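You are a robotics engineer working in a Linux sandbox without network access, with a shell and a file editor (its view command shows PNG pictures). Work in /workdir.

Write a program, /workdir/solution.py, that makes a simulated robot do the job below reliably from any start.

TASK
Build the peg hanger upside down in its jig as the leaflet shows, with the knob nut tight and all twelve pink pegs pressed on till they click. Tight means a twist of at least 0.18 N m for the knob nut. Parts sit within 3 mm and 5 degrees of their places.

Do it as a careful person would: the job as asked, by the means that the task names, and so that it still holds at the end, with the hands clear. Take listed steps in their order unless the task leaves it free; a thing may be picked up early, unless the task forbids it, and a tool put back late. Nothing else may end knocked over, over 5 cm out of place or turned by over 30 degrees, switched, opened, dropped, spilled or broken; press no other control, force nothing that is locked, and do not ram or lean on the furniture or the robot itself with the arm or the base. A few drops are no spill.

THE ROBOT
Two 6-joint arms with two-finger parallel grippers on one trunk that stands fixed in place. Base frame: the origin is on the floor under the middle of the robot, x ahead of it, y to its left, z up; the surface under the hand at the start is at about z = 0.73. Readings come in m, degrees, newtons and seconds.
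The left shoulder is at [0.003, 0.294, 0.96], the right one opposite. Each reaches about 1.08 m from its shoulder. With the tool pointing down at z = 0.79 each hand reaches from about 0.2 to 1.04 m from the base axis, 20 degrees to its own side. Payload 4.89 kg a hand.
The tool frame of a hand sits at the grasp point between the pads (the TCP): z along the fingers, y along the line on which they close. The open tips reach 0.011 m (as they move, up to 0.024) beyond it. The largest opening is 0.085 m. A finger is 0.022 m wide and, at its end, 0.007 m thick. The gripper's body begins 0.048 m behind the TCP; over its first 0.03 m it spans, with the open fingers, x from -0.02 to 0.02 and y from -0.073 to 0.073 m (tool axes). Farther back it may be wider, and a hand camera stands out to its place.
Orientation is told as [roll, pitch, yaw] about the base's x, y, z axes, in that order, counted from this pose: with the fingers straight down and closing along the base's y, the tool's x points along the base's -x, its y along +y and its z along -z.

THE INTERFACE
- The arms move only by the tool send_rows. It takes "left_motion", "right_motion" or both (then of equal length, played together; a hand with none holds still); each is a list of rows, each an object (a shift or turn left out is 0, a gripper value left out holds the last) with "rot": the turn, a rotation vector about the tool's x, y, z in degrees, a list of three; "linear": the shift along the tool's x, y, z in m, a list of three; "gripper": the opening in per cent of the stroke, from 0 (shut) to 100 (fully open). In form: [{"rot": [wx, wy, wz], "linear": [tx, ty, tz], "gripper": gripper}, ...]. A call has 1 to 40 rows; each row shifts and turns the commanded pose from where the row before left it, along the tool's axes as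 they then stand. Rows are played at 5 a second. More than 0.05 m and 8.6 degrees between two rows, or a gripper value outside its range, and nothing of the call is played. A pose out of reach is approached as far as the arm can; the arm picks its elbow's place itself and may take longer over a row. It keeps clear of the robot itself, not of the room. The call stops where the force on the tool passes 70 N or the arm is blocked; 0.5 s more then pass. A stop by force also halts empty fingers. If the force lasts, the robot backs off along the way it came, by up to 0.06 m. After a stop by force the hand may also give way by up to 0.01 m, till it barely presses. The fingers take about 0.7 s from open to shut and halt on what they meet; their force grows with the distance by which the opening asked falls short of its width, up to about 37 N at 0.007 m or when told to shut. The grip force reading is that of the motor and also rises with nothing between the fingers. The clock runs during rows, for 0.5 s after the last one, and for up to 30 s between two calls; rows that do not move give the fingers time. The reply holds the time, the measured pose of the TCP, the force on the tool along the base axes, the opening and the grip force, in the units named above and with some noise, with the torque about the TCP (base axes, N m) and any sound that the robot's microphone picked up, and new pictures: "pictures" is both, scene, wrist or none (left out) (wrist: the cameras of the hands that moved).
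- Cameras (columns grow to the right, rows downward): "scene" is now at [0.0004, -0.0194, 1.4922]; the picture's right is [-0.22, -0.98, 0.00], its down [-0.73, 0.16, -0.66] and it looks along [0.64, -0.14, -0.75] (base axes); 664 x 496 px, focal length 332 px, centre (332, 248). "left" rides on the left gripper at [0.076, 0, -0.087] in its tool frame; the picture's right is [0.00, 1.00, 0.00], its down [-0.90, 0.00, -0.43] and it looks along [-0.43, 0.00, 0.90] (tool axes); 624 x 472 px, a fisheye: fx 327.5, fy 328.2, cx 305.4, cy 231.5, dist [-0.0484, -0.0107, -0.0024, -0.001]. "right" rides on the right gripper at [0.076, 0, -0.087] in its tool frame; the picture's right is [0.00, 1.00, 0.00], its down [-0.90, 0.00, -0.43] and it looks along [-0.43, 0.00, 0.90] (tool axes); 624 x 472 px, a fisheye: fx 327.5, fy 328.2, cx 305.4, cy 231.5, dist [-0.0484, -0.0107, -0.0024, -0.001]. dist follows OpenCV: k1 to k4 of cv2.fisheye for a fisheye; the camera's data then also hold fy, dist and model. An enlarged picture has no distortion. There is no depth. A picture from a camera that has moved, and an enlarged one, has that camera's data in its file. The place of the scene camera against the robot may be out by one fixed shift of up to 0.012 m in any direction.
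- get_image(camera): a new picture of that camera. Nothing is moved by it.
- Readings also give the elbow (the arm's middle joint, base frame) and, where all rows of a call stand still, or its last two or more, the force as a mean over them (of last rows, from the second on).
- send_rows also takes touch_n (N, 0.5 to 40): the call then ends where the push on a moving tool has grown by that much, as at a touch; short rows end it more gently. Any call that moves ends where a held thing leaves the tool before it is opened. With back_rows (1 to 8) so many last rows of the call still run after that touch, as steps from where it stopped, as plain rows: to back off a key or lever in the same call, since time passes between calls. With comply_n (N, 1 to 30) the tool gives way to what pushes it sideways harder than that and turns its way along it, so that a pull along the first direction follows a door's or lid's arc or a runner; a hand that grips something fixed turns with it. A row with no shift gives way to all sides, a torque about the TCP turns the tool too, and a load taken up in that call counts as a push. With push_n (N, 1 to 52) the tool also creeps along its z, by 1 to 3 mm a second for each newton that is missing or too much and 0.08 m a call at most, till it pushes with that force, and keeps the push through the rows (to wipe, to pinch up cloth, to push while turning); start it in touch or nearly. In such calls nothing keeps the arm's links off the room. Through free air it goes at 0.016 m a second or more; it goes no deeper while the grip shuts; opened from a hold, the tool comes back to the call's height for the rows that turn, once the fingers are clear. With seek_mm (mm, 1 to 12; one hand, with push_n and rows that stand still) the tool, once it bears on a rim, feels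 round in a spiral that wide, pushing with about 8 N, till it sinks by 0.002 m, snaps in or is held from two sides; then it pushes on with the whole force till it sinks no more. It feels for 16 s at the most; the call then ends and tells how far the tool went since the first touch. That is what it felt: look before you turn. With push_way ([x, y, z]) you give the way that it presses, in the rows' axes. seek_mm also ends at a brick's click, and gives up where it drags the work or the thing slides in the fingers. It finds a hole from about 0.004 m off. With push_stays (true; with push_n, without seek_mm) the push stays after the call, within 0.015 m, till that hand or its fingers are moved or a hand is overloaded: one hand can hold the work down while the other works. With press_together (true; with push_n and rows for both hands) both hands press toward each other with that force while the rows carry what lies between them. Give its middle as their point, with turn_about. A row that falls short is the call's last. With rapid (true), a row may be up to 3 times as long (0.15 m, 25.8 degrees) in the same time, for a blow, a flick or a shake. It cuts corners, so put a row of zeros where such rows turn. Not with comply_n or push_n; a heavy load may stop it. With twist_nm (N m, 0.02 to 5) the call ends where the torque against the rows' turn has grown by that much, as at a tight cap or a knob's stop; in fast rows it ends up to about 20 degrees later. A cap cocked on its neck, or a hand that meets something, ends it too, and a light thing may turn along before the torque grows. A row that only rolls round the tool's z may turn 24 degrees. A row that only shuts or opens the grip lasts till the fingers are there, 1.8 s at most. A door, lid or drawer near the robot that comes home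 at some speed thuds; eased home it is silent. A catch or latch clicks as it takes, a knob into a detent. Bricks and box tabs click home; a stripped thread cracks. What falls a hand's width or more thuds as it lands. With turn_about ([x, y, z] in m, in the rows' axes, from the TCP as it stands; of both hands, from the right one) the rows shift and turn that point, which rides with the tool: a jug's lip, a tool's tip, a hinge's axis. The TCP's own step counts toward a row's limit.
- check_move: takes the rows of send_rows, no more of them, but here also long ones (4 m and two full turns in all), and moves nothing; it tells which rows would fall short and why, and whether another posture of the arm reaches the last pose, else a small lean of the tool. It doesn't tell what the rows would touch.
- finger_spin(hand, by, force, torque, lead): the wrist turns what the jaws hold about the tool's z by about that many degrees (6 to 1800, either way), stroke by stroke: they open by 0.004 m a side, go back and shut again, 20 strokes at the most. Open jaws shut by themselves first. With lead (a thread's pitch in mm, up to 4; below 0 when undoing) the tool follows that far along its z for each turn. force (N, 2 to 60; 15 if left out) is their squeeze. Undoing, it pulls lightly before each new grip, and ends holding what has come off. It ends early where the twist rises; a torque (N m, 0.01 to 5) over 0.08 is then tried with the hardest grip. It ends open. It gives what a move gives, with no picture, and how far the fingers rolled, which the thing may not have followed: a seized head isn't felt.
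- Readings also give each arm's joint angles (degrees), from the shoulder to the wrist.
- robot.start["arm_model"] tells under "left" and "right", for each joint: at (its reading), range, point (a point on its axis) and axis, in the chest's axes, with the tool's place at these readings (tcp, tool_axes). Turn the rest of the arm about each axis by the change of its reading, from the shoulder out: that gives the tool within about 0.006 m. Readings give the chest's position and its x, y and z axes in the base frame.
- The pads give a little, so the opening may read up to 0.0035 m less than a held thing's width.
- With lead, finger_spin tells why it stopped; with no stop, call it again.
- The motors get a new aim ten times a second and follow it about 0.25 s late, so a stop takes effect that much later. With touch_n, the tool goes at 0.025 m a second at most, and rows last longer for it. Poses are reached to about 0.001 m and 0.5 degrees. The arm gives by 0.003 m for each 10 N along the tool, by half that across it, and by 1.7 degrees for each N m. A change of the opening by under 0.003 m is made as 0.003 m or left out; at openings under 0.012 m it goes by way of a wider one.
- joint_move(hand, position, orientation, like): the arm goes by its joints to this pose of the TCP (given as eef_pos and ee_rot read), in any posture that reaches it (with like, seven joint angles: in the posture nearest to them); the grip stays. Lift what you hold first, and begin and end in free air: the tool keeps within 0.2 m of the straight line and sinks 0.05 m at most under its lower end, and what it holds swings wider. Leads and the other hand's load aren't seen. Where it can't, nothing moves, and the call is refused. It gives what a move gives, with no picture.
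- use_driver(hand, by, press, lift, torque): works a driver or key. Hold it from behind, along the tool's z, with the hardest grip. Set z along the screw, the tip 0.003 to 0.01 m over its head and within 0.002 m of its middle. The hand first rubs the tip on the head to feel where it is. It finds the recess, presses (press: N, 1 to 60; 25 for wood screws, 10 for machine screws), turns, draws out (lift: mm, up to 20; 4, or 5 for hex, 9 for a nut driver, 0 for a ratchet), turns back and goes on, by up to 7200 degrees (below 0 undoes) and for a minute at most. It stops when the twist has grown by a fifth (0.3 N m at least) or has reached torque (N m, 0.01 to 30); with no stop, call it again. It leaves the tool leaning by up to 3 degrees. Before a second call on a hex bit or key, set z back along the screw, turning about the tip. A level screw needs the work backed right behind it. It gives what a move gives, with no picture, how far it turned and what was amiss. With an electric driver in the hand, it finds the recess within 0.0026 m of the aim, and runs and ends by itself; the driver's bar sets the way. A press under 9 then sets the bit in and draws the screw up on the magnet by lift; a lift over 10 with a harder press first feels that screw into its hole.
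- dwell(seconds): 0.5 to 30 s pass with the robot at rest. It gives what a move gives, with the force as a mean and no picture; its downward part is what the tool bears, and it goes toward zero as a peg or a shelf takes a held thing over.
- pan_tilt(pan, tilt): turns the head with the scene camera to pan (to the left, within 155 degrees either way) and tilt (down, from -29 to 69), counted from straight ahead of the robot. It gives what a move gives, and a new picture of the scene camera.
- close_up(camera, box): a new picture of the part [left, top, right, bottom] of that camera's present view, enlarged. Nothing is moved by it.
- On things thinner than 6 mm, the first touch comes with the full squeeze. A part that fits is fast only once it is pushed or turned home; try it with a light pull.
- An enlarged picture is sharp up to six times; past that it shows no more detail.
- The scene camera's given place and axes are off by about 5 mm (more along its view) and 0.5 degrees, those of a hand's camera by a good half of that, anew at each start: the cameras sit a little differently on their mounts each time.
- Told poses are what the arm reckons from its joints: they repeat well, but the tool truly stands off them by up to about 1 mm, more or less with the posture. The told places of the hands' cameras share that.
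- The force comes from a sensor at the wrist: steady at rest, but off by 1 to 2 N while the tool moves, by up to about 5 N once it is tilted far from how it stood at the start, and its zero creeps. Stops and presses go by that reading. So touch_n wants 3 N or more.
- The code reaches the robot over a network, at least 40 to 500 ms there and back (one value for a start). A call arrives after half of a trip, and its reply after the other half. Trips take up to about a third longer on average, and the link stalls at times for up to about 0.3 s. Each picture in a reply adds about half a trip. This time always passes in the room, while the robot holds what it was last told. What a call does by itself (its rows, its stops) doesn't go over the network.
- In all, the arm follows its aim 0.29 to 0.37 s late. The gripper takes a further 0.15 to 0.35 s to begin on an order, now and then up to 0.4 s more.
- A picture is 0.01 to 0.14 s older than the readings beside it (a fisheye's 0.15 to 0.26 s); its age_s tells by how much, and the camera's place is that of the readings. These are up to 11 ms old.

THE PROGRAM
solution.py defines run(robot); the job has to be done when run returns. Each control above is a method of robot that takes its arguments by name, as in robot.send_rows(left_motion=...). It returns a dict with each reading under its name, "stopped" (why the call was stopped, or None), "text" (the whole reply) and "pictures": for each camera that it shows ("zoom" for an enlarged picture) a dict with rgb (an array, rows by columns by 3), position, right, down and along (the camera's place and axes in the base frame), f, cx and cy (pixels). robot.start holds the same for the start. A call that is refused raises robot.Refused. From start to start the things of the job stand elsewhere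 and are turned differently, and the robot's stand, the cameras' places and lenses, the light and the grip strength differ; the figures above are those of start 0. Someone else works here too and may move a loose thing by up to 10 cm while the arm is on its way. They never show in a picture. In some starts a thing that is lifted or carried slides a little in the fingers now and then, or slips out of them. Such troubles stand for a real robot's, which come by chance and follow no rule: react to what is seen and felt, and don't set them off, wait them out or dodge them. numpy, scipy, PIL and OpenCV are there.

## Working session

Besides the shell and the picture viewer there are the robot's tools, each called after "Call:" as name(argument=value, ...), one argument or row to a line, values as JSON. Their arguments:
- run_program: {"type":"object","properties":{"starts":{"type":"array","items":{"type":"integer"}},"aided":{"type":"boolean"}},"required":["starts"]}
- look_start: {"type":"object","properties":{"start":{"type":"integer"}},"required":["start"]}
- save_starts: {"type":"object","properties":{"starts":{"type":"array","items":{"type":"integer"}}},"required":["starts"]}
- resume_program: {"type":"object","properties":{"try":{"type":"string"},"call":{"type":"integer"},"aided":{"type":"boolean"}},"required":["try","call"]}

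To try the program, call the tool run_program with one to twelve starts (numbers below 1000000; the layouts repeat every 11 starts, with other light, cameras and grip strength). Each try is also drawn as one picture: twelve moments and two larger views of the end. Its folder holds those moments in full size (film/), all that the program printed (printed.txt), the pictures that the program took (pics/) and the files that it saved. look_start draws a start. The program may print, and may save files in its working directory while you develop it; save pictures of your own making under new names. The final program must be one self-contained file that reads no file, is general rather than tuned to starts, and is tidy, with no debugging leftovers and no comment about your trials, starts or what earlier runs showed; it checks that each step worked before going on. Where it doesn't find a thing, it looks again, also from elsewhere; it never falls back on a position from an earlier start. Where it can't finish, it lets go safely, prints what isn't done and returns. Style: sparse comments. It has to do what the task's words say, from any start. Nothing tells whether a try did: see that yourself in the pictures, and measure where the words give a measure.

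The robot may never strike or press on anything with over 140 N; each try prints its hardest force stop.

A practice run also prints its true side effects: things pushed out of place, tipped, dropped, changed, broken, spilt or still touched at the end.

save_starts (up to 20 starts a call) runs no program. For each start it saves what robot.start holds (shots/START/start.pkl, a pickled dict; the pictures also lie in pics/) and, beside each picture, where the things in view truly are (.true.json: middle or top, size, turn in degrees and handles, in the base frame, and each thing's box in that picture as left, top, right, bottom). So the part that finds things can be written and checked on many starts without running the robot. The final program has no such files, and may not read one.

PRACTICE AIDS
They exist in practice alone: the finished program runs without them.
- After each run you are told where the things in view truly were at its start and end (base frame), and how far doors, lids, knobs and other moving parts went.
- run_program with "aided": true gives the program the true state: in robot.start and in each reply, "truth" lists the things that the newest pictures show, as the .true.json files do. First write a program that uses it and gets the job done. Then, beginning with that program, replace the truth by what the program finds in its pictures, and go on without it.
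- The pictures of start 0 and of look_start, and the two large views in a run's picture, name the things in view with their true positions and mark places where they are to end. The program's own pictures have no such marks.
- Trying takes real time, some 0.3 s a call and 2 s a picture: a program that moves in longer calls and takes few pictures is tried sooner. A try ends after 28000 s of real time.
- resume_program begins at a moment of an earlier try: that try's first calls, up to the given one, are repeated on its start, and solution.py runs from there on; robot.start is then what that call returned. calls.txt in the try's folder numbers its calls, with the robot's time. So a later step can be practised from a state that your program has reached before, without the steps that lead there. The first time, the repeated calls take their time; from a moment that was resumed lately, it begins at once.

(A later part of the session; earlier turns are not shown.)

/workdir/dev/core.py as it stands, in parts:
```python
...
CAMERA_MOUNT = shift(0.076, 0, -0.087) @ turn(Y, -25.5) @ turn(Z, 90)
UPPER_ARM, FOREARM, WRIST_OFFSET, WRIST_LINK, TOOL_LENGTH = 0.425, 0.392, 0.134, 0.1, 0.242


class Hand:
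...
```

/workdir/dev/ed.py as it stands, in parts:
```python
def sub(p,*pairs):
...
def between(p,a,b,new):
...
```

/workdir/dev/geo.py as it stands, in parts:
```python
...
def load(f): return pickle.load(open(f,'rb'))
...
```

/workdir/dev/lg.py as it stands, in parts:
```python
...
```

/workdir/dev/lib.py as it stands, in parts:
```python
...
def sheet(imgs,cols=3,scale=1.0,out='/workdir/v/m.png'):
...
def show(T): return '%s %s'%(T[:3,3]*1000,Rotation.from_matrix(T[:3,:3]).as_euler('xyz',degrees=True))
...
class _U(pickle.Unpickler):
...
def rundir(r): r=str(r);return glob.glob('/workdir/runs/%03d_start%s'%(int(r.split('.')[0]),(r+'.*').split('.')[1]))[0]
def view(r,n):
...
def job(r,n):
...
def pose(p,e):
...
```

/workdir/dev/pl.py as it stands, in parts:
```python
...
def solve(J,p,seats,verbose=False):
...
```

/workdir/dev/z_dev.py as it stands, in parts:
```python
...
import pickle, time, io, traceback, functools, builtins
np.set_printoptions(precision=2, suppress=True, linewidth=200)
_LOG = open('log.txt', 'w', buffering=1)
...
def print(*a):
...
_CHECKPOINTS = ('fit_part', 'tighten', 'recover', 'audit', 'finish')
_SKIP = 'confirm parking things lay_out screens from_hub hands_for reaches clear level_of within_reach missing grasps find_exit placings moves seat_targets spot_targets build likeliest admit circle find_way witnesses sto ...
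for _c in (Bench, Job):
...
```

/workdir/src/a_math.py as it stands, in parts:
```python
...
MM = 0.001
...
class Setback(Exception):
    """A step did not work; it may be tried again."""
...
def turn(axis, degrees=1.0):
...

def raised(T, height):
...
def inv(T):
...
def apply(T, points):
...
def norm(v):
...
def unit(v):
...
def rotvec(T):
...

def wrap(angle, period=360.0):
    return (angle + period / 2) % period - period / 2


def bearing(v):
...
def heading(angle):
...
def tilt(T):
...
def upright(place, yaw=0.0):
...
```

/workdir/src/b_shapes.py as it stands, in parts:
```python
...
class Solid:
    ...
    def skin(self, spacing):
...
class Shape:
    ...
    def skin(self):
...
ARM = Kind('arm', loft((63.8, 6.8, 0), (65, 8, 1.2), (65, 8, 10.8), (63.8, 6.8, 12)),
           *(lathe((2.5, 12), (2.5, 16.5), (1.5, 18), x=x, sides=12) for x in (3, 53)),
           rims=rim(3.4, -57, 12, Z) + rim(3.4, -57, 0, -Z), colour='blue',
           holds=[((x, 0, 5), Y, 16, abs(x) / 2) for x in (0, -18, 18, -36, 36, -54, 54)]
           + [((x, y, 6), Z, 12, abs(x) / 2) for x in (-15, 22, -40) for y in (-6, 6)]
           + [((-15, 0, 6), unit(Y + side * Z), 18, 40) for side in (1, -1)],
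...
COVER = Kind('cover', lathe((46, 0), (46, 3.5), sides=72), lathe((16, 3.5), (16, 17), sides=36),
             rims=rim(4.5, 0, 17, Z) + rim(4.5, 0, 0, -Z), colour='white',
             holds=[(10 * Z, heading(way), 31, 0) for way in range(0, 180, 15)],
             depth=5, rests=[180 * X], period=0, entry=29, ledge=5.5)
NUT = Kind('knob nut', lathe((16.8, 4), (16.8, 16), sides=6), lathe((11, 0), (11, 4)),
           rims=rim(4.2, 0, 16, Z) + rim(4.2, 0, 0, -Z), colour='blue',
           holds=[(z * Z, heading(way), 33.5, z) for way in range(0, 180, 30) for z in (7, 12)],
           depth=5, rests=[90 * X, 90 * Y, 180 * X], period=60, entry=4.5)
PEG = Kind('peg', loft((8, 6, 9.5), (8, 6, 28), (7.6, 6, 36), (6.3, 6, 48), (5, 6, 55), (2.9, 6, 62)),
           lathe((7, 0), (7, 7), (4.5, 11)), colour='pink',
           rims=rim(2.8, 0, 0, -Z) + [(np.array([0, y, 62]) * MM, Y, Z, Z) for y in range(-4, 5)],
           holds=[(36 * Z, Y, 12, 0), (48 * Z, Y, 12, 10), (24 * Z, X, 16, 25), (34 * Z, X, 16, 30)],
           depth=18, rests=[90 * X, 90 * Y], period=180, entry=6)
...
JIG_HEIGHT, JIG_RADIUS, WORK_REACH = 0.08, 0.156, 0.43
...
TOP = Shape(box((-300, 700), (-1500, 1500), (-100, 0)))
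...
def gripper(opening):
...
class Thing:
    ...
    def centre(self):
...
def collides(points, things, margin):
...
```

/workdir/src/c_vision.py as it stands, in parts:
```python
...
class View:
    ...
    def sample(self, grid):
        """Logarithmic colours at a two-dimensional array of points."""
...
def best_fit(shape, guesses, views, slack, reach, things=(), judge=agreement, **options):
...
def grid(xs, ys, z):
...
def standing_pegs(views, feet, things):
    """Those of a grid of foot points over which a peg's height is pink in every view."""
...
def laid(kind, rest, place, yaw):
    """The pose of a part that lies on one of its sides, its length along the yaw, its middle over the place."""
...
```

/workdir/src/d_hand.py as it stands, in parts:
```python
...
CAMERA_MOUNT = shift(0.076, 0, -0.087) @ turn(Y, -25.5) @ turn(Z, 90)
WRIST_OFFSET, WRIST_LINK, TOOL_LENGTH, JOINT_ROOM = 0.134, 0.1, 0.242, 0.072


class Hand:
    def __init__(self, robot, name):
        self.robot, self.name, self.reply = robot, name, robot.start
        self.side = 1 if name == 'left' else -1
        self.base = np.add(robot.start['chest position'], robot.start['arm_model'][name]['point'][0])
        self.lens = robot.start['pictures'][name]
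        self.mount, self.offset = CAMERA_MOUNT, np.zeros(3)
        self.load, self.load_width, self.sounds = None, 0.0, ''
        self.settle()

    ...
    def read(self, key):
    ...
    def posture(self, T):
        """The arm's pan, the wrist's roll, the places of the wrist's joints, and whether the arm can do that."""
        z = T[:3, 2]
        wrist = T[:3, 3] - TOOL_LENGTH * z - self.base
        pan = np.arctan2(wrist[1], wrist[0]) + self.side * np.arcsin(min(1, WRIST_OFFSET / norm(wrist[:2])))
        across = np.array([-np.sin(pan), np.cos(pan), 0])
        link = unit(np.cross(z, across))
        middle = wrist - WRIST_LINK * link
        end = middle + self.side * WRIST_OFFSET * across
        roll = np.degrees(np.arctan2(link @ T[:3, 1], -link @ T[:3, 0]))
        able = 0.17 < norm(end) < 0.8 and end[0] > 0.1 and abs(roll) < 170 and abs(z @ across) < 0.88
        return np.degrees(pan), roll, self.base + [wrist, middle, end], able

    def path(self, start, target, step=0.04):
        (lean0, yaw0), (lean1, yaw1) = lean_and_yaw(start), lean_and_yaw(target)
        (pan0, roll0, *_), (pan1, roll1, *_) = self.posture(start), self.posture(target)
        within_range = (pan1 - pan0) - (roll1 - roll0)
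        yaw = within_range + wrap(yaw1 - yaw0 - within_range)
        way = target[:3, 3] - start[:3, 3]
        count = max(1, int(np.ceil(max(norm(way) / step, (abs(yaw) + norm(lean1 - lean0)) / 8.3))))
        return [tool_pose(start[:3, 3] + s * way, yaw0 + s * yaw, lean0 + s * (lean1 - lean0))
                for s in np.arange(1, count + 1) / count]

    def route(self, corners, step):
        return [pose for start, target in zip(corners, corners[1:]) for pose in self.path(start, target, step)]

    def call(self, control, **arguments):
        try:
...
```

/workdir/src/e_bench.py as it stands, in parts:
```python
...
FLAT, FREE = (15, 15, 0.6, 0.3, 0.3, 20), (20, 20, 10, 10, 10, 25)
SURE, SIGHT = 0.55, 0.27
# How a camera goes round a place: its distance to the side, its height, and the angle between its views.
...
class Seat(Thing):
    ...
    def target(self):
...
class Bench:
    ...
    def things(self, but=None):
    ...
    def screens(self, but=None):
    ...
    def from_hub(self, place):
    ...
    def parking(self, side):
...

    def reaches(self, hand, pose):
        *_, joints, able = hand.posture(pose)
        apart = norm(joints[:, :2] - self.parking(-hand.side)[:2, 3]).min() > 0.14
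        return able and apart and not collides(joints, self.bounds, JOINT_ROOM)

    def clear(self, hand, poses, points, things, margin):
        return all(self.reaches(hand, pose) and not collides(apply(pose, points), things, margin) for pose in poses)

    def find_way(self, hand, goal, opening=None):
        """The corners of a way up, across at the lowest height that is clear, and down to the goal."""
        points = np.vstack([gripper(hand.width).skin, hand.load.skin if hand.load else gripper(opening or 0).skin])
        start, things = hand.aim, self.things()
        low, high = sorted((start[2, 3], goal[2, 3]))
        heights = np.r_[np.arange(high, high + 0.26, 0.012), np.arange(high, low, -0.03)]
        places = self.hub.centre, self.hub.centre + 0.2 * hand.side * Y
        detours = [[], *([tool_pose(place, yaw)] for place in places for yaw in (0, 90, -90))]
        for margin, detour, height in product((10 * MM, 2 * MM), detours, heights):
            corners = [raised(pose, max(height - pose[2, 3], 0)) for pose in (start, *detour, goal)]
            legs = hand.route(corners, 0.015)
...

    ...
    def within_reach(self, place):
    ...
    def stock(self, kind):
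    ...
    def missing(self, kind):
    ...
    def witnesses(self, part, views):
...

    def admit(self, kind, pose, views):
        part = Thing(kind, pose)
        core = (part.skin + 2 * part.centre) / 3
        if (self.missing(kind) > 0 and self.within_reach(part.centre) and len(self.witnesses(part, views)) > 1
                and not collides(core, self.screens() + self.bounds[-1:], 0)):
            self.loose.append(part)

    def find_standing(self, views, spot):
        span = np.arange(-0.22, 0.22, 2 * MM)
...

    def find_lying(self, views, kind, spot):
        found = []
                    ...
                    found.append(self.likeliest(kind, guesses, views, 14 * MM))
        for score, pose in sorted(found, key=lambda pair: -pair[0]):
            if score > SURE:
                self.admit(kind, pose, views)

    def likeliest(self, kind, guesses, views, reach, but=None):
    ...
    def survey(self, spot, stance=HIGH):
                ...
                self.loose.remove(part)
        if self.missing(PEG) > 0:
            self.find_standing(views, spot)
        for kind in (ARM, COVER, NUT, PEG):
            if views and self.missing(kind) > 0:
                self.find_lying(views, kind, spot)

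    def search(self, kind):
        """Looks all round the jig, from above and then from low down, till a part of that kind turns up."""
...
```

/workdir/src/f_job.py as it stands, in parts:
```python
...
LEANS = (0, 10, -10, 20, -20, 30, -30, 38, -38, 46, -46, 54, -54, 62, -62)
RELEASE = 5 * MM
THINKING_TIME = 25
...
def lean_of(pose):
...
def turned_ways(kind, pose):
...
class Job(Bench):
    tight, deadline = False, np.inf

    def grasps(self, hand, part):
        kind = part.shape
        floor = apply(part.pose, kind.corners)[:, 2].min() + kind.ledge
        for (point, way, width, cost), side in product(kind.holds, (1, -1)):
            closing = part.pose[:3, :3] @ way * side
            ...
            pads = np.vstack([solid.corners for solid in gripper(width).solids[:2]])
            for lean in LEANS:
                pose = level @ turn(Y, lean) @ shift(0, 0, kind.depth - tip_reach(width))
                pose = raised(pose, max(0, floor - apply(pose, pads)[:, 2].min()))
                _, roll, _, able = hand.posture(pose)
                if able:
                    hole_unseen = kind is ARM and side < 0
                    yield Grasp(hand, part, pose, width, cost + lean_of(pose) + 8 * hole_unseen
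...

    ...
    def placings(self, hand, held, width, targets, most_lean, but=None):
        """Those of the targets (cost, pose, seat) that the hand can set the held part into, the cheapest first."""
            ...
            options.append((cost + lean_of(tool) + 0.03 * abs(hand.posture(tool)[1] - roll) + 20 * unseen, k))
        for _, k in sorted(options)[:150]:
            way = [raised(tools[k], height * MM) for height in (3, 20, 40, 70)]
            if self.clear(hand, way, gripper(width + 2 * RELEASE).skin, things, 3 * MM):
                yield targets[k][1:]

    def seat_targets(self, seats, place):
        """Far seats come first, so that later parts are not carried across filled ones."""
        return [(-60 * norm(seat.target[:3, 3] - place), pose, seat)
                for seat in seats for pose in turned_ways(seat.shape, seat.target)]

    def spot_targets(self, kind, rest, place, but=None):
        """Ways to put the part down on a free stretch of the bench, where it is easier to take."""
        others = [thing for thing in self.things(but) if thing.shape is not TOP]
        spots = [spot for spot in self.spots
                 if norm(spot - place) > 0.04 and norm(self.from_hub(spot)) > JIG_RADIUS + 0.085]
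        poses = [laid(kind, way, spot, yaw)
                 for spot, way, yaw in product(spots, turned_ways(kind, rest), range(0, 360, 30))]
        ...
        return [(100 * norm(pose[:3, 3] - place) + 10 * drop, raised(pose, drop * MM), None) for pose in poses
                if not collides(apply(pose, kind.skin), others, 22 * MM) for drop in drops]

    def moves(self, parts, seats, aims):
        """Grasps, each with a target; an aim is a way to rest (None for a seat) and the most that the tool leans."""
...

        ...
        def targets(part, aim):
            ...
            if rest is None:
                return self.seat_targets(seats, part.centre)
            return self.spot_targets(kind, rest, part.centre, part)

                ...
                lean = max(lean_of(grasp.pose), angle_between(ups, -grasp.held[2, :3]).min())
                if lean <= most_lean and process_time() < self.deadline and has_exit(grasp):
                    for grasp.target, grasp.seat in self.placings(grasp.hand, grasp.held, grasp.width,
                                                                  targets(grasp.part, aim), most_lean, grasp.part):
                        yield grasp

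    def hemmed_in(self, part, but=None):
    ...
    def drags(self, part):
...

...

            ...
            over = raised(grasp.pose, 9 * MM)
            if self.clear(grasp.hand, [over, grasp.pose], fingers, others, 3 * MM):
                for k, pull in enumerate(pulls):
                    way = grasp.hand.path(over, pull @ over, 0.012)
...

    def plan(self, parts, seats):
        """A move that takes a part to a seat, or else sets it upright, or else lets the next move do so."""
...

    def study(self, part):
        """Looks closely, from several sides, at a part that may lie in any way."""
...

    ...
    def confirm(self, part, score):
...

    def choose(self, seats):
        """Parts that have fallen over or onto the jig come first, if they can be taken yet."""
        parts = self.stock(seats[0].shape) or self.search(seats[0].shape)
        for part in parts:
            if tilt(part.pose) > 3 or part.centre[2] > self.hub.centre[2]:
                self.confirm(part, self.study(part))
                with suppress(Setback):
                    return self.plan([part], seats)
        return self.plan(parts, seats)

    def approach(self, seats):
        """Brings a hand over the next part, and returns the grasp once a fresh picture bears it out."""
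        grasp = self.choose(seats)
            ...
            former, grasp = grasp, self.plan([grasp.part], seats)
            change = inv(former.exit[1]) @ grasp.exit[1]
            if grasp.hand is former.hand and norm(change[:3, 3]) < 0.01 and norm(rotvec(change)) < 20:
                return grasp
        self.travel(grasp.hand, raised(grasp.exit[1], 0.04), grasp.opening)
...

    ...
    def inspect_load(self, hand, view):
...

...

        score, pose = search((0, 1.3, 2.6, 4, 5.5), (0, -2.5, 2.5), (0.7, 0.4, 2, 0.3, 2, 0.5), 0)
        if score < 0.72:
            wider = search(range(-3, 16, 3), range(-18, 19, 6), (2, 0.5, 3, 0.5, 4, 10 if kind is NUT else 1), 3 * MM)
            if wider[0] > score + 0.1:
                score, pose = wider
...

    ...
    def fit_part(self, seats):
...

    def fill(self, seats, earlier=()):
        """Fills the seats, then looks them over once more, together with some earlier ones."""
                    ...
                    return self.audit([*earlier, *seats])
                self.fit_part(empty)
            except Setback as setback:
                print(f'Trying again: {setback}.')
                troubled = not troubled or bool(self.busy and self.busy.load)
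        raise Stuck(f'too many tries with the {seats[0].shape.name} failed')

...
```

```bash
cd /workdir && python3 dev/lg.py 24.37 244 260 200 | grep -E "^#|best_fit|study" | cut -c1-200; python3 dev/lg.py 24.37 436 446 200 | grep -E "best_fit|study|plan"; python3 dev/lg.py 24.36 289 310 200 | grep -E "best_fit|find_"; python3 - <<'E'
exec(open('dev/lib.py').read())
import re
def last(r,n):
    fs=sorted(int(re.search(r'v(\d+)\.png',f)[1]) for f in glob.glob(rundir(r)+'/v*.png'));return [k for k in fs if k<=n]
ims=[]
for r,ns in(('24.37',last('24.37',245)[-2:-1]+last('24.37',445)[-3::2]),('24.36',last('24.36',322)[-3:])):
    print(r,ns)
    for n in ns:
        v=view(r,n);k=400/max(v.rgb.shape[:2]);ims.append(cv2.resize(v.rgb,None,fx=k,fy=k))
sheet(ims)
E
```

```text
#244 r 8 t 731.6 [0.6535 -0.3625 0.8522] [19.2 2.8 92.7] F [0.62 0.75 0.86] w 0.0099 0.0
best_fit(peg [v241 v243 v245]) [0.8264 [601.9 -391.4 747.8][140.5 89.1 25.9]] (0.7s)
best_fit(peg [v241 v243 v245]) [0.1327 [594.1 -407.4 739.4][-0.1 -0.1 -119.9]] 
study => 0.8264 (1.1s)
#246 r 28 t 740.4 [0.5852 -0.3696 0.8289] [-0.2 0.1 -85.3] F [0.31 -0.23 0.57] w 0.0 27.1
#248 r 1 t 742.4 [0.5851 -0.3695 0.8193] [-0.2 0.1 -85.3] F [0.2 0.2 0.9] w 0.0 27.4
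#249 r 20 {'touch_n': 4} t 747.6 [0.5891 -0.4199 0.7794] [-0.2 0.1 -85.3] F [0.5 0.6 1.0] w 0.0 26.4 STOP ["stopped in row 20 (right hand): the force on the tool changed by as much as was asked; the c
#250 r 14 {'push_n': 8 'push_way': [-0.0 0.0 1.0]} t 751.5 [0.586 -0.3714 0.7789] [0.0 -0.2 -85.3] F [0.4 -2.4 7.9] w 0.0 23.3
#251 r 9 t 754.3 [0.5841 -0.3683 0.8263] [0.2 0.2 -85.3] F [0.6 0.5 0.2] w 0.0 26.9
study(<peg [597.9 -341.6 747.8][140.5 89.1 25.9]>)
#252 r 24 t 760.2 [0.4668 -0.4241 0.8344] [-36.6 9.5 145.0] F [-0.49 -0.21 -0.1] w 0.0 26.6
#254 r 40 t 770.0 [0.548 -0.4 0.8715] [-1.0 -16.8 79.8] F [-0.4 0.2 0.4] w 0.0 26.4
#255 r 8 t 772.6 [0.5586 -0.3969 0.8717] [-7.9 -13.2 117.8] F [-0.66 -0.11 0.65] w 0.0 26.5
#257 r 7 t 775.7 [0.6226 -0.3678 0.8738] [8.7 -14.3 117.2] F [-0.19 0.13 1.17] w 0.0 27.0
best_fit(peg [v253 v256 v258]) [0.9117 [599.6 -336.2 736.8][28.6 73.4 -84.3]] (0.7s)
best_fit(peg [v253 v256 v258]) [0.2015 [583.2 -371.8 739.1][-0. -0. -111.3]] 
study => 0.9117 (1.3s)
study(<peg [599.6 -336.2 736.8][28.6 73.4 -84.3]>)
#259 r 10 t 780.4 [0.4949 -0.3969 0.8544] [-29.4 -10.6 115.8] F [-0.35 -0.4 0.34] w 0.0 26.8
best_fit(peg [v439]) [0.9272 [690.6 -258.6 821.7][-0.1 0.2 -29.3]] (0.4s)
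study(<peg [600. -336. 736.5][28.5 73.4 -84.5]>)
best_fit(peg [v441 v443 v445]) [0.9128 [599.7 -336.1 736.6][28.9 73.4 -84.]] (0.7s)
best_fit(peg [v441 v443 v445]) [0.2556 [585.3 -368. 729.8][-0.1 -0. -114.5]] 
study => 0.9128 (1.2s)
! plan Setback('no way was found to take the peg')
! plan Setback('no way was found to take the peg')
find_standing([v291 v293 v295] [477.2 -233.8 730.])
best_fit(peg [v291 v293 v295]) [0.5983 [467.7 -352.1 739.][-0. 0. -12.5]] (0.3s)
best_fit(peg [v297]) [0.2103 [473.3 -354.7 739.][0. 0.1 75.3]] 
find_standing([v299 v301 v303] [467.7 -352.6 730.])
best_fit(peg [v299 v301 v303]) [0.8223 [639.7 -480.8 738.3][0. -0. 96.7]] (0.3s)
best_fit(peg [v299 v301 v303]) [0.8615 [569.6 -480.6 738.4][-0. 0. 92.6]] (0.3s)
best_fit(peg [v299 v301 v303]) [0.8182 [639.6 -434.9 739.1][-0. 0. -90.5]] (0.3s)
best_fit(peg [v299 v301 v303]) [0.5549 [463.9 -352.3 735.1][-0. -0. -22.5]] (0.3s)
best_fit(peg [v305]) [0.5543 [456.3 -352.3 735.1][-0.3 -0. -22.8]] 
24.37 [243, 441, 445]
24.36 [318, 320, 322]
```

View /workdir/v/m.png

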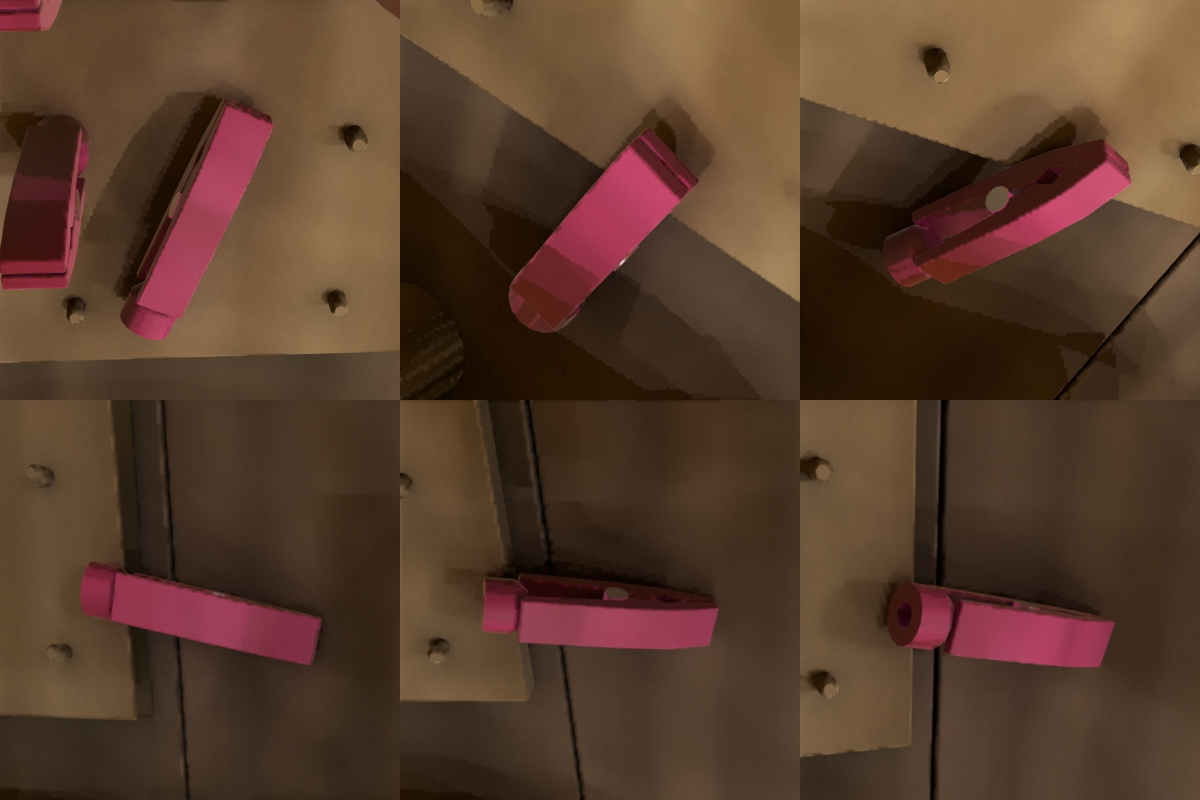

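```bash
cd /workdir && python3 dev/lg.py 24.36 340 344 170 | grep "^#"; python3 dev/lg.py 24.36 548 590 170 | grep -E "best_fit|^load|^plan|push_n" | head -14; echo; for s in 31 32 33 34 35 36 37 38 39 40 41; do python3 - $s <<'E'
import re,sys
L=open('/workdir/runs/024_start%s/log.txt'%sys.argv[1]).read().split('\n')
ctx=None;S={}
for l in L:
    m=re.match(r'\s*(find_standing|find_lying|glance|inspect_load|examine|study|sight_hub)\(',l)
    if m: ctx=m[1]
    if 'PRINT Trying again: the peg' in l: break
    m=re.match(r'\s*best_fit\(([\w ]+),.*=> \[([\d.]+)',l)
    if m and ctx in('find_standing','glance','inspect_load','examine'): S.setdefault(ctx[:6]+'.'+m[1][:3],[]).append(float(m[2]))
print(sys.argv[1],' '.join('%s %.2f'%(k,min(v)) for k,v in sorted(S.items())))
E
done; python3 - <<'E'
import pickle
d=pickle.load(open('/workdir/shots/0/start.pkl','rb'))
for h in ('left','right'): print(h,{k:v for k,v in d['arm_model'][h].items() if k in('point','at')})
E
```

```text
#341 l 1 t 848.4 [0.4457 -0.3505 0.8063] [-0.1 -46.0 -14.0] F [-2.9 -0.4 -0.5] w 0.03 0.1
#342 l 8 {'touch_n': 6} t 851.5 [0.4461 -0.3519 0.7636] [-0.8 -46.4 -13.5] F [-2.4 -0.3 -0.4] w 0.03 0.0 ['the left forearm leant on something up to 53 N' 'hardest press 
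#343 l 1 t 852.4 [0.4461 -0.3519 0.7637] [-0.8 -46.4 -13.5] F [-2.3 -0.29 -0.34] w 0.03 0.1 ['the left forearm leant on something up to 53 N' 'hardest press of base trunk
#344 l 4 t 854.0 [0.4456 -0.3505 0.7763] [-0.1 -46.0 -14.0] F [-2.5 -0.5 0.1] w 0.03 0.0 ['the left forearm leant on something up to 53 N' 'hardest press of base trunk or
best_fit(peg [v550 v552 v554]) [0.8427 [569.2 -480.7 739.3][-0. -0. -86.7]] (0.4s)
best_fit(peg [v550 v552 v554]) [0.8445 [638.5 -480.5 739.4][-0. -0. 94.4]] (0.4s)
best_fit(peg [v550 v552 v554]) [0.8075 [639.3 -434.9 739.1][0. -0. 89.8]] (0.4s)
best_fit(peg [v550 v552 v554]) [0.8172 [499.2 -480.8 739.6][-0. 0. 89.7]] (0.3s)
best_fit(peg [v550 v552 v554]) [0.5524 [463.4 -353.2 730.3][-0. -0. -15.1]] (0.4s)
plan(right <peg [463.4 -353.2 730.3][-0. -0. -15.1]> tool [463.4 -353.2 772.8][-0. 0. -15.1] lean 0 open 0.030000000000000002 aside [0. 0. 22.] -> seat [639.9 -71.2 822.]
best_fit(peg [v556]) [0.5554 [458.1 -353.3 730.2][-0.2 -0. -11.5]] 
plan(right <peg [458.1 -353.3 730.2][-0.2 -0. -11.5]> tool [458.2 -353.1 772.7][-0.2 0. -11.5] lean 0 open 0.030000000000000002 aside [0. 0. 22.] -> seat [639.9 -71.2 822
best_fit(peg [v562]) [0.2315 [639.7 -73.5 845.3][0.1 3.5 30.]] 
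best_fit(peg [v562]) [0.5522 [647.5 -68.6 834.2][0.3 -15.6 30.2]] (0.8s)
load <peg [-5.9 0.2 54.6][-179.8 15.5 179.8]> moved [7. 0.2 -11.3][0.2 -15.5 0.2]
#565 r 12 {'push_n': 32 'push_way': [-0.27 0.0 0.96]} t 1393.0 [0.6527 -0.0666 0.8602] [-0.2 15.1 29.9] F [0.92 1.29 22.54] w 0.012 35.3 ['hardest press of base trunk or 
#566 r 12 {'push_n': 48 'push_way': [-0.26 0.0 0.97] 'seek_mm': 3} t 1407.1 [0.6627 -0.0683 0.8445] [0.6 14.6 30.1] F [1.09 1.94 16.17] w 0.012 35.3 STOP ['the right tool
best_fit(peg [v569]) [0.2995 [637.2 -73.6 847.7][0. 3.6 30.2]] 

31 examin.arm 0.92 examin.cov 0.85 examin.kno 0.89 examin.peg 0.00 find_s.peg 0.84 glance.arm 0.92 glance.cov 0.95 glance.kno 0.89 glance.peg 0.88 inspec.arm 0.87 inspec.cov 0.86 inspec.kno 0.92 inspec.peg 0.83
32 examin.arm 0.92 examin.cov 0.85 examin.kno 0.84 examin.peg 0.00 find_s.peg 0.75 glance.arm 0.85 glance.cov 0.94 glance.kno 0.82 glance.peg 0.88 inspec.arm 0.88 inspec.cov 0.76 inspec.kno 0.92 inspec.peg 0.77
33 examin.arm 0.89 examin.cov 0.84 examin.kno 0.85 examin.peg 0.00 find_s.peg 0.82 glance.arm 0.91 glance.cov 0.94 glance.kno 0.88 glance.peg 0.88 inspec.arm 0.86 inspec.cov 0.82 inspec.kno 0.91 inspec.peg 0.83
34 examin.arm 0.92 examin.cov 0.88 examin.kno 0.87 examin.peg 0.00 find_s.peg 0.79 glance.arm 0.91 glance.cov 0.95 glance.kno 0.86 glance.peg 0.89 inspec.arm 0.88 inspec.cov 0.88 inspec.kno 0.69 inspec.peg 0.63
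35 examin.arm 0.87 examin.cov 0.83 examin.kno 0.89 examin.peg 0.92 find_s.peg 0.76 glance.arm 0.82 glance.cov 0.93 glance.kno 0.88 glance.peg 0.91 inspec.arm 0.82 inspec.cov 0.77 inspec.kno 0.67 inspec.peg 0.84
36 examin.arm 0.89 examin.cov 0.84 examin.kno 0.89 examin.peg 0.89 find_s.peg 0.76 glance.arm 0.91 glance.cov 0.93 glance.kno 0.92 glance.peg 0.89 inspec.arm 0.87 inspec.cov 0.87 inspec.kno 0.82 inspec.peg 0.79
37 examin.arm 0.92 examin.cov 0.86 examin.kno 0.84 examin.peg 0.91 find_s.peg 0.78 glance.arm 0.93 glance.cov 0.94 glance.kno 0.89 glance.peg 0.90 inspec.arm 0.89 inspec.cov 0.81 inspec.kno 0.90 inspec.peg 0.85
38 examin.arm 0.90 examin.cov 0.86 examin.kno 0.88 examin.peg 0.92 find_s.peg 0.80 glance.arm 0.91 glance.cov 0.96 glance.kno 0.90 glance.peg 0.93 inspec.arm 0.88 inspec.cov 0.85 inspec.kno 0.92 inspec.peg 0.84
39 examin.arm 0.92 examin.cov 0.85 examin.kno 0.88 examin.peg 0.00 find_s.peg 0.82 glance.arm 0.92 glance.cov 0.93 glance.kno 0.91 glance.peg 0.87 inspec.arm 0.91 inspec.cov 0.83 inspec.kno 0.89 inspec.peg 0.85
40 examin.arm 0.90 examin.cov 0.87 examin.kno 0.90 examin.peg 0.00 find_s.peg 0.82 glance.arm 0.87 glance.cov 0.92 glance.kno 0.89 glance.peg 0.89 inspec.arm 0.87 inspec.cov 0.81 inspec.kno 0.87 inspec.peg 0.81
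41 examin.arm 0.90 examin.cov 0.84 examin.kno 0.88 examin.peg 0.00 find_s.peg 0.79 glance.arm 0.85 glance.cov 0.95 glance.kno 0.89 glance.peg 0.88 inspec.arm 0.89 inspec.cov 0.78 inspec.kno 0.90 inspec.peg 0.82
left {'at': [24.58, 16.24, 0.0, 79.49, 95.74, 90.09, 24.6], 'point': [[0.06, 0.42, 0.0], [0.0026, 0.2945, 0.0], [0.0026, 0.2945, 0.0], [0.1652, 0.3642, 0.408], [0.5199, 0.2019, 0.3689], [0.4671, 0.0864, 0.3689], [0.5581, 0.045, 0.2689]]}
right {'at': [-18.17, -4.06, 0.0, 105.19, 101.02, 89.96, -18.15], 'point': [[0.06, -0.42, 0.0], [0.103, -0.2889, 0.0], [0.103, -0.2889, 0.0], [0.0336, -0.404, 0.4239], [0.3991, -0.5239, 0.3483], [0.4386, -0.4032, 0.3483], [0.5335, -0.4343, 0.2481]]}
```

```bash
cd /workdir && cp -r src /tmp/src_024 && python3 - <<'E'
exec(open('dev/lib.py').read())
J=job('24.37',445);v=view('24.37',449)
pts=grid(np.arange(-0.08,0.18,0.0005),np.arange(-0.40,-0.14,0.0005),0)+(*J.hub.pose[:2,3],0.74)
im=np.clip(np.exp(v.sample(pts))-12,0,255).astype(np.uint8).copy()
for k in range(0,520,40):
    cv2.line(im,(k,0),(k,8),(255,255,255));cv2.putText(im,str(-400+k//2),(k,20),0,.35,(255,255,255));cv2.line(im,(0,k),(8,k),(255,255,255));cv2.putText(im,str(-80+k//2),(10,k+4),0,.35,(255,255,255))
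c=(apply(J.rack[0].pose,J.rack[0].shape.corners)-J.hub.pose[:3,3])*1000
cv2.polylines(im,[cv2.convexHull(np.int32(np.c_[(c[:,1]+400)*2,(c[:,0]+80)*2]))],True,(0,255,0))
sheet([im],1)
E
```

```text
(no output)
```

View /workdir/v/m.png

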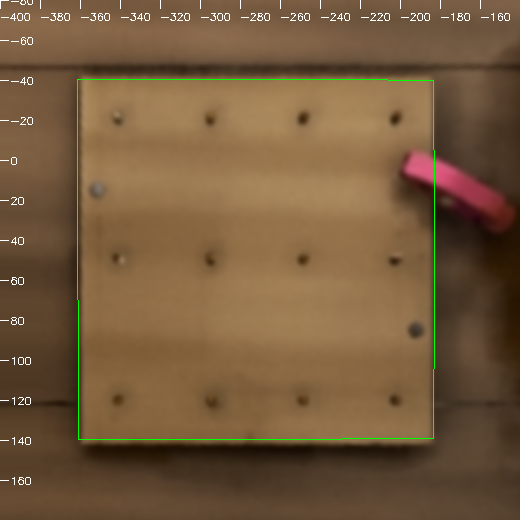

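```bash
cd /workdir && python3 - <<'E'
exec(open('dev/ed.py').read())
sub('src/d_hand.py',
('''WRIST_OFFSET, WRIST_LINK, TOOL_LENGTH, JOINT_ROOM = 0.134, 0.1, 0.242, 0.072
''','''UPPER_ARM, FOREARM, WRIST_OFFSET, WRIST_LINK, TOOL_LENGTH = 0.425, 0.392, 0.134, 0.1, 0.242
LIMB_ROOM = 0.072
'''),
("""        self.load, self.load_width, self.sounds = None, 0.0, ''
""","""        self.load, self.load_width, self.sounds, self.failures = None, 0.0, '', []
"""),
('''        return np.degrees(pan), roll, self.base + [wrist, middle, end], able
''','''        return np.degrees(pan), roll, self.base + [wrist, middle, end], able

    def limbs(self, T):
        """Points along the middle of the hand and of the arm's links; None where the arm cannot do that."""
        pan, _, joints, able = self.posture(T)
        if able:
            reach, across = joints[-1] - self.base, heading(pan + 90)
            lift = np.arccos((UPPER_ARM ** 2 - FOREARM ** 2 + reach @ reach) / (2 * UPPER_ARM * norm(reach)))
            elbow = self.base + UPPER_ARM * apply(turn(-across, np.degrees(lift)), unit(reach))
            chain = np.vstack([apply(T, [self.mount[:3, 3], -0.08 * Z]), joints, elbow,
                               [elbow, self.base] - self.side * WRIST_OFFSET * across])
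            return np.vstack(np.linspace(chain[:-1], chain[1:], 7, axis=1))

    def failed_at(self, T):
        return sum(alike(T, failure, 0.03, 25) for failure in self.failures) > 1
'''))
sub('src/a_math.py',('''def wrap(angle''','''def alike(A, B, distance, angle):
    return norm((A - B)[:3, 3]) < distance and norm(rotvec(inv(A) @ B)) < angle


def wrap(angle'''))
between('src/e_bench.py','    def reaches(','    def find_way(','''    def reaches(self, hand, pose):
        """Whether the arm gets there clear of the parked arm and, from the wrist up, of all things."""
        other = self.right if hand is self.left else self.left
        limbs, parked = hand.limbs(pose), other.limbs(self.parking(other.side))
        return (limbs is not None and norm(limbs[:, None] - parked).min() > 2.2 * LIMB_ROOM
                and not collides(limbs[norm(limbs - pose[:3, 3]) > 0.2], self.things(), LIMB_ROOM))

    def clear(self, hand, poses, points, things, margin):
        return (not any(collides(apply(pose, points), things, margin) for pose in poses)
                and all(self.reaches(hand, pose) for pose in poses))

''')
between('src/e_bench.py','    def find_standing(','    def find_lying(','''    def standing_fits(self, views, spot):
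        span = np.arange(-0.22, 0.22, 2 * MM)
        feet = standing_pegs(views, grid(span, span, 0) + (*spot[:2], self.frame[2, 3]), self.jig[:1])
        return [best_fit(PEG, [upright(foot + 6 * MM * Z, yaw) for yaw in (90, 45, 0, -45)], views,
                         (5, 5, 6, 0.03, 0.03, 20), 5 * MM, self.screens()) for foot in feet]

''')
sub('src/e_bench.py',
('''    def admit(self, kind, pose, views):
        part = Thing(kind, pose)
        core = (part.skin + 2 * part.centre) / 3
        if (self.missing(kind) > 0 and self.within_reach(part.centre) and len(self.witnesses(part, views)) > 1
                and not collides(core, self.screens() + self.bounds[-1:], 0)):
            self.loose.append(part)
''','''    def admit(self, kind, fits, least, views):
        for score, pose in sorted(fits, key=lambda pair: -pair[0]):
            part = Thing(kind, pose)
            core = (part.skin + 2 * part.centre) / 3
            if (score > least and self.missing(kind) > 0 and self.within_reach(part.centre)
                    and len(self.witnesses(part, views)) > 1
                    and not collides(core, self.screens() + self.bounds[-1:], 0)):
                self.loose.append(part)
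'''),
('def find_lying(','def lying_fits('),
('''        for score, pose in sorted(found, key=lambda pair: -pair[0]):
            if score > SURE:
                self.admit(kind, pose, views)
''','''        return found
'''),
('''        if self.missing(PEG) > 0:
            self.find_standing(views, spot)
        for kind in (ARM, COVER, NUT, PEG):
            if views and self.missing(kind) > 0:
                self.find_lying(views, kind, spot)
''','''        standing = self.standing_fits(views, spot) if self.missing(PEG) > 0 else []
        self.admit(PEG, standing, CERTAIN, views)
        for kind in (ARM, COVER, NUT, PEG):
            if self.missing(kind) > 0:
                self.admit(kind, self.lying_fits(views, kind, spot) + standing * (kind is PEG), SURE, views)
'''),
('SURE, SIGHT = 0.55, 0.27','SURE, CERTAIN, SIGHT = 0.55, 0.72, 0.27'))
sub('src/f_job.py',
('''        floor = apply(part.pose, kind.corners)[:, 2].min() + kind.ledge
''','''        ledge = apply(part.pose, kind.corners)[:, 2].min() + kind.ledge
'''),
('''            for lean in LEANS:
''','''            floor = max(ledge, level[2, 3] - 4 * MM) if tilt(part.pose) > 45 else ledge
            for lean in LEANS:
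'''),
('''                if able:
                    hole''','''                if able and not hand.failed_at(pose):
                    hole'''),
('''            if self.clear(hand, way, gripper(width + 2 * RELEASE).skin, things, 3 * MM):
                yield targets[k][1:]
''','''            if not hand.failed_at(tools[k]) and self.clear(hand, way, fingers, things, 3 * MM):
                yield targets[k][1:]
'''),
('''        for _, k in sorted(options)[:150]:
''','''        fingers = gripper(width + 2 * RELEASE).skin
        for _, k in sorted(options)[:150]:
'''),
('''    def seat_targets(self, seats, place):
        """Far seats come first, so that later parts are not carried across filled ones."""
        return [(-60 * norm(seat.target[:3, 3] - place), pose, seat)
                for seat in seats for pose in turned_ways(seat.shape, seat.target)]
''','''    def seat_targets(self, seats, part):
        """Far seats come first, so that later parts are not carried across filled ones."""
        strays = [other for other in self.loose if other is not part]
        return [(-60 * norm(seat.centre - part.centre), pose, seat) for seat in seats
                if not collides(seat.skin, strays, 2 * MM) for pose in turned_ways(seat.shape, seat.target)]
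'''),
('self.seat_targets(seats, part.centre)','self.seat_targets(seats, part)'),
('''        spots = [spot for spot in self.spots
                 if norm(spot - place) > 0.04 and norm(self.from_hub(spot)) > JIG_RADIUS + 0.085]
''','''        spots = [spot for spot in self.spots if norm(self.from_hub(spot)) > JIG_RADIUS + 0.085]
'''),
('''            if self.clear(grasp.hand, [over, grasp.pose], fingers, others, 3 * MM):
''','''            fresh = not grasp.hand.failed_at(grasp.pose)
            if fresh and self.clear(grasp.hand, [over, grasp.pose], fingers, others, 3 * MM):
'''),
('''            change = inv(former.exit[1]) @ grasp.exit[1]
            if grasp.hand is former.hand and norm(change[:3, 3]) < 0.01 and norm(rotvec(change)) < 20:
''','''            if grasp.hand is former.hand and alike(former.exit[1], grasp.exit[1], 0.01, 20):
'''),
('''        if score < 0.72:
            wider''','''        if score < CERTAIN:
            wider'''),
('''            if wider[0] > score + 0.1:''','''            if wider[0] > max(score, SURE) + 0.1:'''),
('''    tight, deadline = False, np.inf
''','''    tight, deadline, intent = False, np.inf, None
'''),
('''                print(f'Trying again: {setback}.')
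                troubled = not''','''                print(f'Trying again: {setback}.')
                self.note_failure()
                troubled = not'''),
('''                self.fit_part(empty)
''','''                self.fit_part(empty)
                self.intent = None
'''),
('''    def fill(self''','''    def note_failure(self):
        """A move that has failed twice is not planned again."""
        grasp, self.intent = self.intent, None
        if grasp:
            grasp.hand.failures += [grasp.pose] + [grasp.target @ inv(grasp.held)] * (not grasp.seat)

    def fill(self'''))
between('src/f_job.py','    def plan(','    def study(','''    def plan(self, parts, seats, gentle_only=False):
        """A move that takes a part to a seat, or else sets it upright, or else lets the next move do so."""
        kind = seats[0].shape
        seating = [(None, 32)]
        righting, steep = ([(rest, lean) for rest in kind.rests[:1] + kind.topples] for lean in (51, 64))

        def shifts(*leans):
            aims = [(rest, lean) for lean in leans for rest in kind.rests if 89 < tilt(rest) < 91]
            for grasp in self.moves(parts, seats, aims):
                if any(self.moves([Thing(kind, grasp.target)], seats, righting, grasp.part)):
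                    yield grasp

        in_the_open = [part for part in parts if not self.crowded(part.skin, 15 * MM, part)]
        gentle = [self.moves(parts, seats, seating), self.moves(in_the_open, seats, righting), shifts(21, 39)]
        bold = [self.moves(parts, seats, righting), *map(self.drags, parts), shifts(51),
                self.moves(parts, seats, steep + [(None, 56)]), shifts(64)]
        for options in gentle if gentle_only else gentle + bold:
            self.deadline = process_time() + THINKING_TIME
            self.intent, self.deadline = next(options, None), np.inf
            if self.intent:
                return self.intent
        self.last_place = parts[0].centre
        raise Setback(f'no way was found to take the {kind.name}')

''')
sub('src/f_job.py',
('''    def spot_targets(self, kind, rest, place, but=None):
        """Ways to put the part down on a free stretch of the bench, where it is easier to take."""
        others = [thing for thing in self.things(but) if thing.shape is not TOP]
''','''    def crowded(self, points, margin, but=None):
        return collides(points, [thing for thing in self.things(but) if thing.shape is not TOP], margin)

    def spot_targets(self, kind, rest, place, but=None):
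        """Ways to put the part down on a free stretch of the bench, where it is easier to take."""
'''),
('if not collides(apply(pose, kind.skin), others, 22 * MM) for','if not self.crowded(apply(pose, kind.skin), 22 * MM, but) for'),
('def moves(self, parts, seats, aims):','def moves(self, parts, seats, aims, but=None):'),
('self.spot_targets(kind, rest, part.centre, part)','self.spot_targets(kind, rest, part.centre, but or part)'),
('''and has_exit(grasp):
                    for grasp.target, grasp.seat in self.placings(grasp.hand, grasp.held, grasp.width,
                                                                  targets(grasp.part, aim), most_lean, grasp.part):
                        yield grasp
''','''and has_exit(grasp, but):
                    ends = self.placings(grasp.hand, grasp.held, grasp.width, targets(grasp.part, aim), most_lean,
                                         but or grasp.part)
                    for grasp.target, grasp.seat in islice(ends, 30):
                        yield grasp
'''))
between('src/f_job.py','    def choose(','    def approach(','''    def choose(self, seats):
        """Parts that have fallen over or onto the jig come first, if they can be taken yet."""
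        parts = self.stock(seats[0].shape) or self.search(seats[0].shape)
        for part in parts:
            on_jig = part.centre[2] > self.hub.centre[2]
            if on_jig or tilt(part.pose) > 3:
                self.confirm(part, self.study(part))
                with suppress(Setback):
                    return self.plan([part], seats, gentle_only=not on_jig)
        return self.plan(parts, seats)

''')
E
sed -i "s/_SKIP = 'confirm /_SKIP = 'confirm crowded note_failure /" dev/z_dev.py
sed -i 's/^np.set_printoptions(precision=2, suppress=True, linewidth=200)/&; import warnings; warnings.simplefilter("ignore")/' dev/z_dev.py
cat >> dev/z_dev.py <<'E'
Hand.failures = []
E
cat >> dev/lib.py <<'E'
Hand.failures=[]
import warnings;warnings.simplefilter('ignore')
E
cat dev/pl.py; python3 - <<'E'
exec(open('dev/pl.py').read())
for r,n in(('24.37',239),('24.37',452),('24.36',316),('24.38',424)):
    J=job(r,n);p=[p for p in J.loose if tilt(p.pose)>3][0];print(r,n,show(p.pose))
    seats=[s for s in J.seats[8:14] if not s.filled] or [s for s in J.seats[14:] if not s.filled]
    print(solve(J,p,seats))
E
```

```text
exec(open('/workdir/dev/lib.py').read())
def solve(J,p,seats,verbose=False):
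    J.loose.append(p);out=[];t=time.time()
    for _ in range(5):
        try: g=J.plan([p],seats)
        except Setback as e: out.append('NO WAY');break
        out.append('%s%.0f/%.0f%s'%(g.hand.name[0],lean_of(g.pose),lean_of(g.target@inv(g.held)),'seat' if g.seat else 'drag' if not g.width else 't%.0f'%tilt(g.target)))
        if verbose: print(gs(g))
        if g.seat: break
        p.pose=g.target
        if p.shape is ARM and 30<tilt(p.pose)<50: p.pose=upright((*p.centre[:2],J.frame[2,3]),bearing(p.pose[:,0]))
    J.loose.remove(p);return ' '.join(out)+' %.0fs'%(time.time()-t)
24.37 239 [ 601.87 -391.54  747.86] [108.11  87.98  -6.58]
r0/0drag r10/9t90 r46/44t0 r10/10seat 2s
24.37 452 [ 599.66 -336.05  736.57] [ 28.93  73.43 -84.03]
r13/25t90 r46/44t0 r10/10seat 1s
24.36 316 [ 482.09 -360.12  748.83] [-172.29   75.89   -5.98]
r2/14t90 l46/44t0 l0/0seat 1s
24.38 424 [ 451.89 -362.57  737.94] [-160.02   88.83  -57.74]
r0/1t90 r46/44t0 r0/0seat 1s
```

```bash
cd /workdir; cat > dev/fz.py <<'E'
# offline fuzz of the planner with lying pegs
exec(open('/workdir/dev/pl.py').read())
rng=np.random.default_rng(int(sys.argv[1]));N=int(sys.argv[2]);res=Counter()
for it in range(N):
    r=rng.choice(['24.31','24.32','24.39','24.40','24.41','19.4','24.34'])
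    J=job(r,int(rng.integers(215,350)))
    if not J.stock(PEG): continue
    J.loose.remove(min(J.loose,key=lambda p:norm(J.from_hub(p.centre))))
    for _ in range(1000):
        off=np.array([rng.uniform(-0.14,0.2),rng.uniform(-0.41,-0.08),0]);z=rng.choice([0,0.0102,0.08])
        rest=PEG.rests[rng.integers(1,3)];P=laid(PEG,rest,J.frame[:3,3]+off+z*Z,rng.uniform(0,360));p=Thing(PEG,P)
        if collides(p.skin+2*MM*Z,J.things(),0): continue
        if collides(np.array([[*p.centre[:2],p.skin[:,2].min()-4*MM]]),J.things(),0): break
    seats=[s for s in J.seats[8:14] if not s.filled] or [s for s in J.seats[14:] if not s.filled]
    J.loose.append(p);t=time.time();late=False
    try: J.plan([p],seats,gentle_only=z<0.05)
    except Setback:
        late=True;J.loose=[p]
        for s in J.seats: s.filled=True
        seats=[min(J.seats[14:],key=lambda s:s.centre[1])];seats[0].filled=False
    t=time.time()-t;J.loose.remove(p);o=solve(J,p,seats);k=('late ' if late else '')+('FAIL' if 'seat' not in o else 'drag' if 'drag' in o else 'ok');res[k]+=1
    if k not in('ok','late ok') or t>8: print(r,(off*1000).round()[:2],'r%.0f'%(norm(off)*1000),z,'dir %.0f'%bearing(P[:,2]),'%.0fs'%t,k,o,flush=True)
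print(res)
E
cat > dev/same.py <<'E'
# do the plans and ways of good runs still exist?
exec(open('/workdir/dev/lib.py').read())
for r in sys.argv[1:]:
    out=[];t=time.time()
    for f in sorted(glob.glob(rundir(r)+'/job*.pkl')):
        J=_U(open(f,'rb')).load();S=J.seats
        seats=next((e for g in(S[:6],S[6:7],S[7:8],S[8:14],S[14:]) for e in [[s for s in g if not s.filled]] if e),None)
        if not seats or not J.stock(seats[0].shape): continue
        try:
            g=J.plan(J.stock(seats[0].shape),seats);h=g.hand;w1=J.find_way(h,raised(g.exit[1],0.04),g.opening)
            h.aim=g.exit[1];h.load=Thing(g.part.shape,g.held);w2=J.find_way(h,raised(g.target@inv(g.held),0.022))
            out.append('%s%.0f/%.0f:%s'%(h.name[0],lean_of(g.pose),lean_of(g.target@inv(g.held)),'%.0f'%(max(p[2,3] for p in w2)*100) if w1 and w2 else 'NOWAY'))
        except Setback: out.append('FAIL')
    print(r,' '.join(out),'%.0fs'%(time.time()-t))
E
python3 - <<'E'
exec(open('/workdir/dev/lib.py').read())
for n in(60,250,400):
    J=job('24.38',n)
    for h in J.hands: print((h.limbs(h.pose)[34]-h.read('elbow'))*1000,end=' ')
E
echo; (python3 dev/fz.py 1 70 > /tmp/fz1.txt &) ; python3 dev/same.py 24.31 19.4 24.40; sleep 200; cat /tmp/fz1.txt
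```

```text
[5.21 4.8  0.03] [-2.44 -6.66 -0.34] [-2.49  6.06  0.05] [ 1.3  -7.01 -0.13] [-2.49  6.06  0.05] [ 0.24 -7.1  -0.56] 
24.31 l0/0:89 l0/0:89 l0/0:86 l0/0:89 l0/0:86 l10/10:87 r1/0:90 r1/0:90 r0/0:89 r0/0:89 r0/0:92 r0/0:92 r0/0:91 r0/0:89 r0/0:89 r0/0:89 r0/0:89 r0/0:89 r0/0:95 r0/0:95 r10/10:95 r10/10:89 r10/10:89 r20/20:88 r20/20:88 9s
19.4 l0/0:89 l0/0:89 l0/0:86 l0/0:89 l0/0:86 l0/0:89 l0/0:86 l0/0:86 l0/0:86 l0/0:79 l0/0:87 r0/0:90 r0/0:90 r0/0:89 r0/0:89 r0/0:92 r0/0:92 r0/0:89 r0/0:89 r0/0:89 r0/0:89 r0/0:89 r0/0:89 r0/0:95 r0/0:95 r0/0:95 r10/10:89 r10/10:89 r20/20:89 r20/20:89 11s
24.40 l0/0:89 l0/0:89 l0/0:86 l0/0:89 l0/0:86 l10/10:88 r0/0:90 r0/0:90 r10/10:89 r10/10:89 r0/0:92 r0/0:92 r0/0:91 r0/0:89 r0/0:89 r0/0:89 r0/0:89 r0/0:89 r0/0:95 r0/0:95 r0/0:95 r10/10:89 r10/10:89 r20/20:89 r20/20:89 8s
24.40 [   4. -137.] r137 0.0 dir -162 0s late FAIL NO WAY 0s
24.40 [ 161. -192.] r251 0.0 dir -83 0s late drag r0/0drag r0/0t90 l46/44t0 l0/0seat 1s
24.34 [ -52. -158.] r167 0.0 dir 46 0s late drag r15/15drag r0/0t90 l46/44t0 l0/0seat 1s
24.41 [ 28. -89.] r94 0.08 dir -91 1s drag r0/0drag r0/0t90 r46/44t0 r0/0seat 2s
24.39 [ 104. -319.] r335 0.0102 dir 17 0s late FAIL NO WAY 1s
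24.32 [-112. -104.] r153 0.0 dir 42 0s late FAIL NO WAY 1s
24.34 [-93. -85.] r126 0.0 dir 132 0s late FAIL NO WAY 0s
24.39 [ 136. -105.] r172 0.0 dir 58 0s late FAIL NO WAY 1s
24.39 [-98. -91.] r134 0.0 dir -60 0s late FAIL NO WAY 1s
24.31 [ 167. -378.] r413 0.0 dir 164 0s late FAIL NO WAY 0s
24.32 [  20. -122.] r124 0.0 dir 153 0s late FAIL NO WAY 0s
19.4 [-29. -98.] r102 0.0 dir -3 0s late FAIL NO WAY 0s
24.39 [  31. -398.] r399 0.0 dir -171 0s late FAIL NO WAY 0s
24.34 [  31. -384.] r386 0.0 dir -17 0s late FAIL NO WAY 0s
24.39 [ 141. -102.] r174 0.0 dir 142 0s late FAIL NO WAY 0s
24.32 [ 15. -84.] r86 0.0 dir -152 0s late FAIL NO WAY 0s
24.40 [ -14. -125.] r126 0.0 dir 116 0s late FAIL NO WAY 0s
24.40 [111. -99.] r149 0.0 dir 174 0s late FAIL NO WAY 1s
Counter({'ok': 49, 'late FAIL': 15, 'late ok': 3, 'late drag': 2, 'drag': 1})
```

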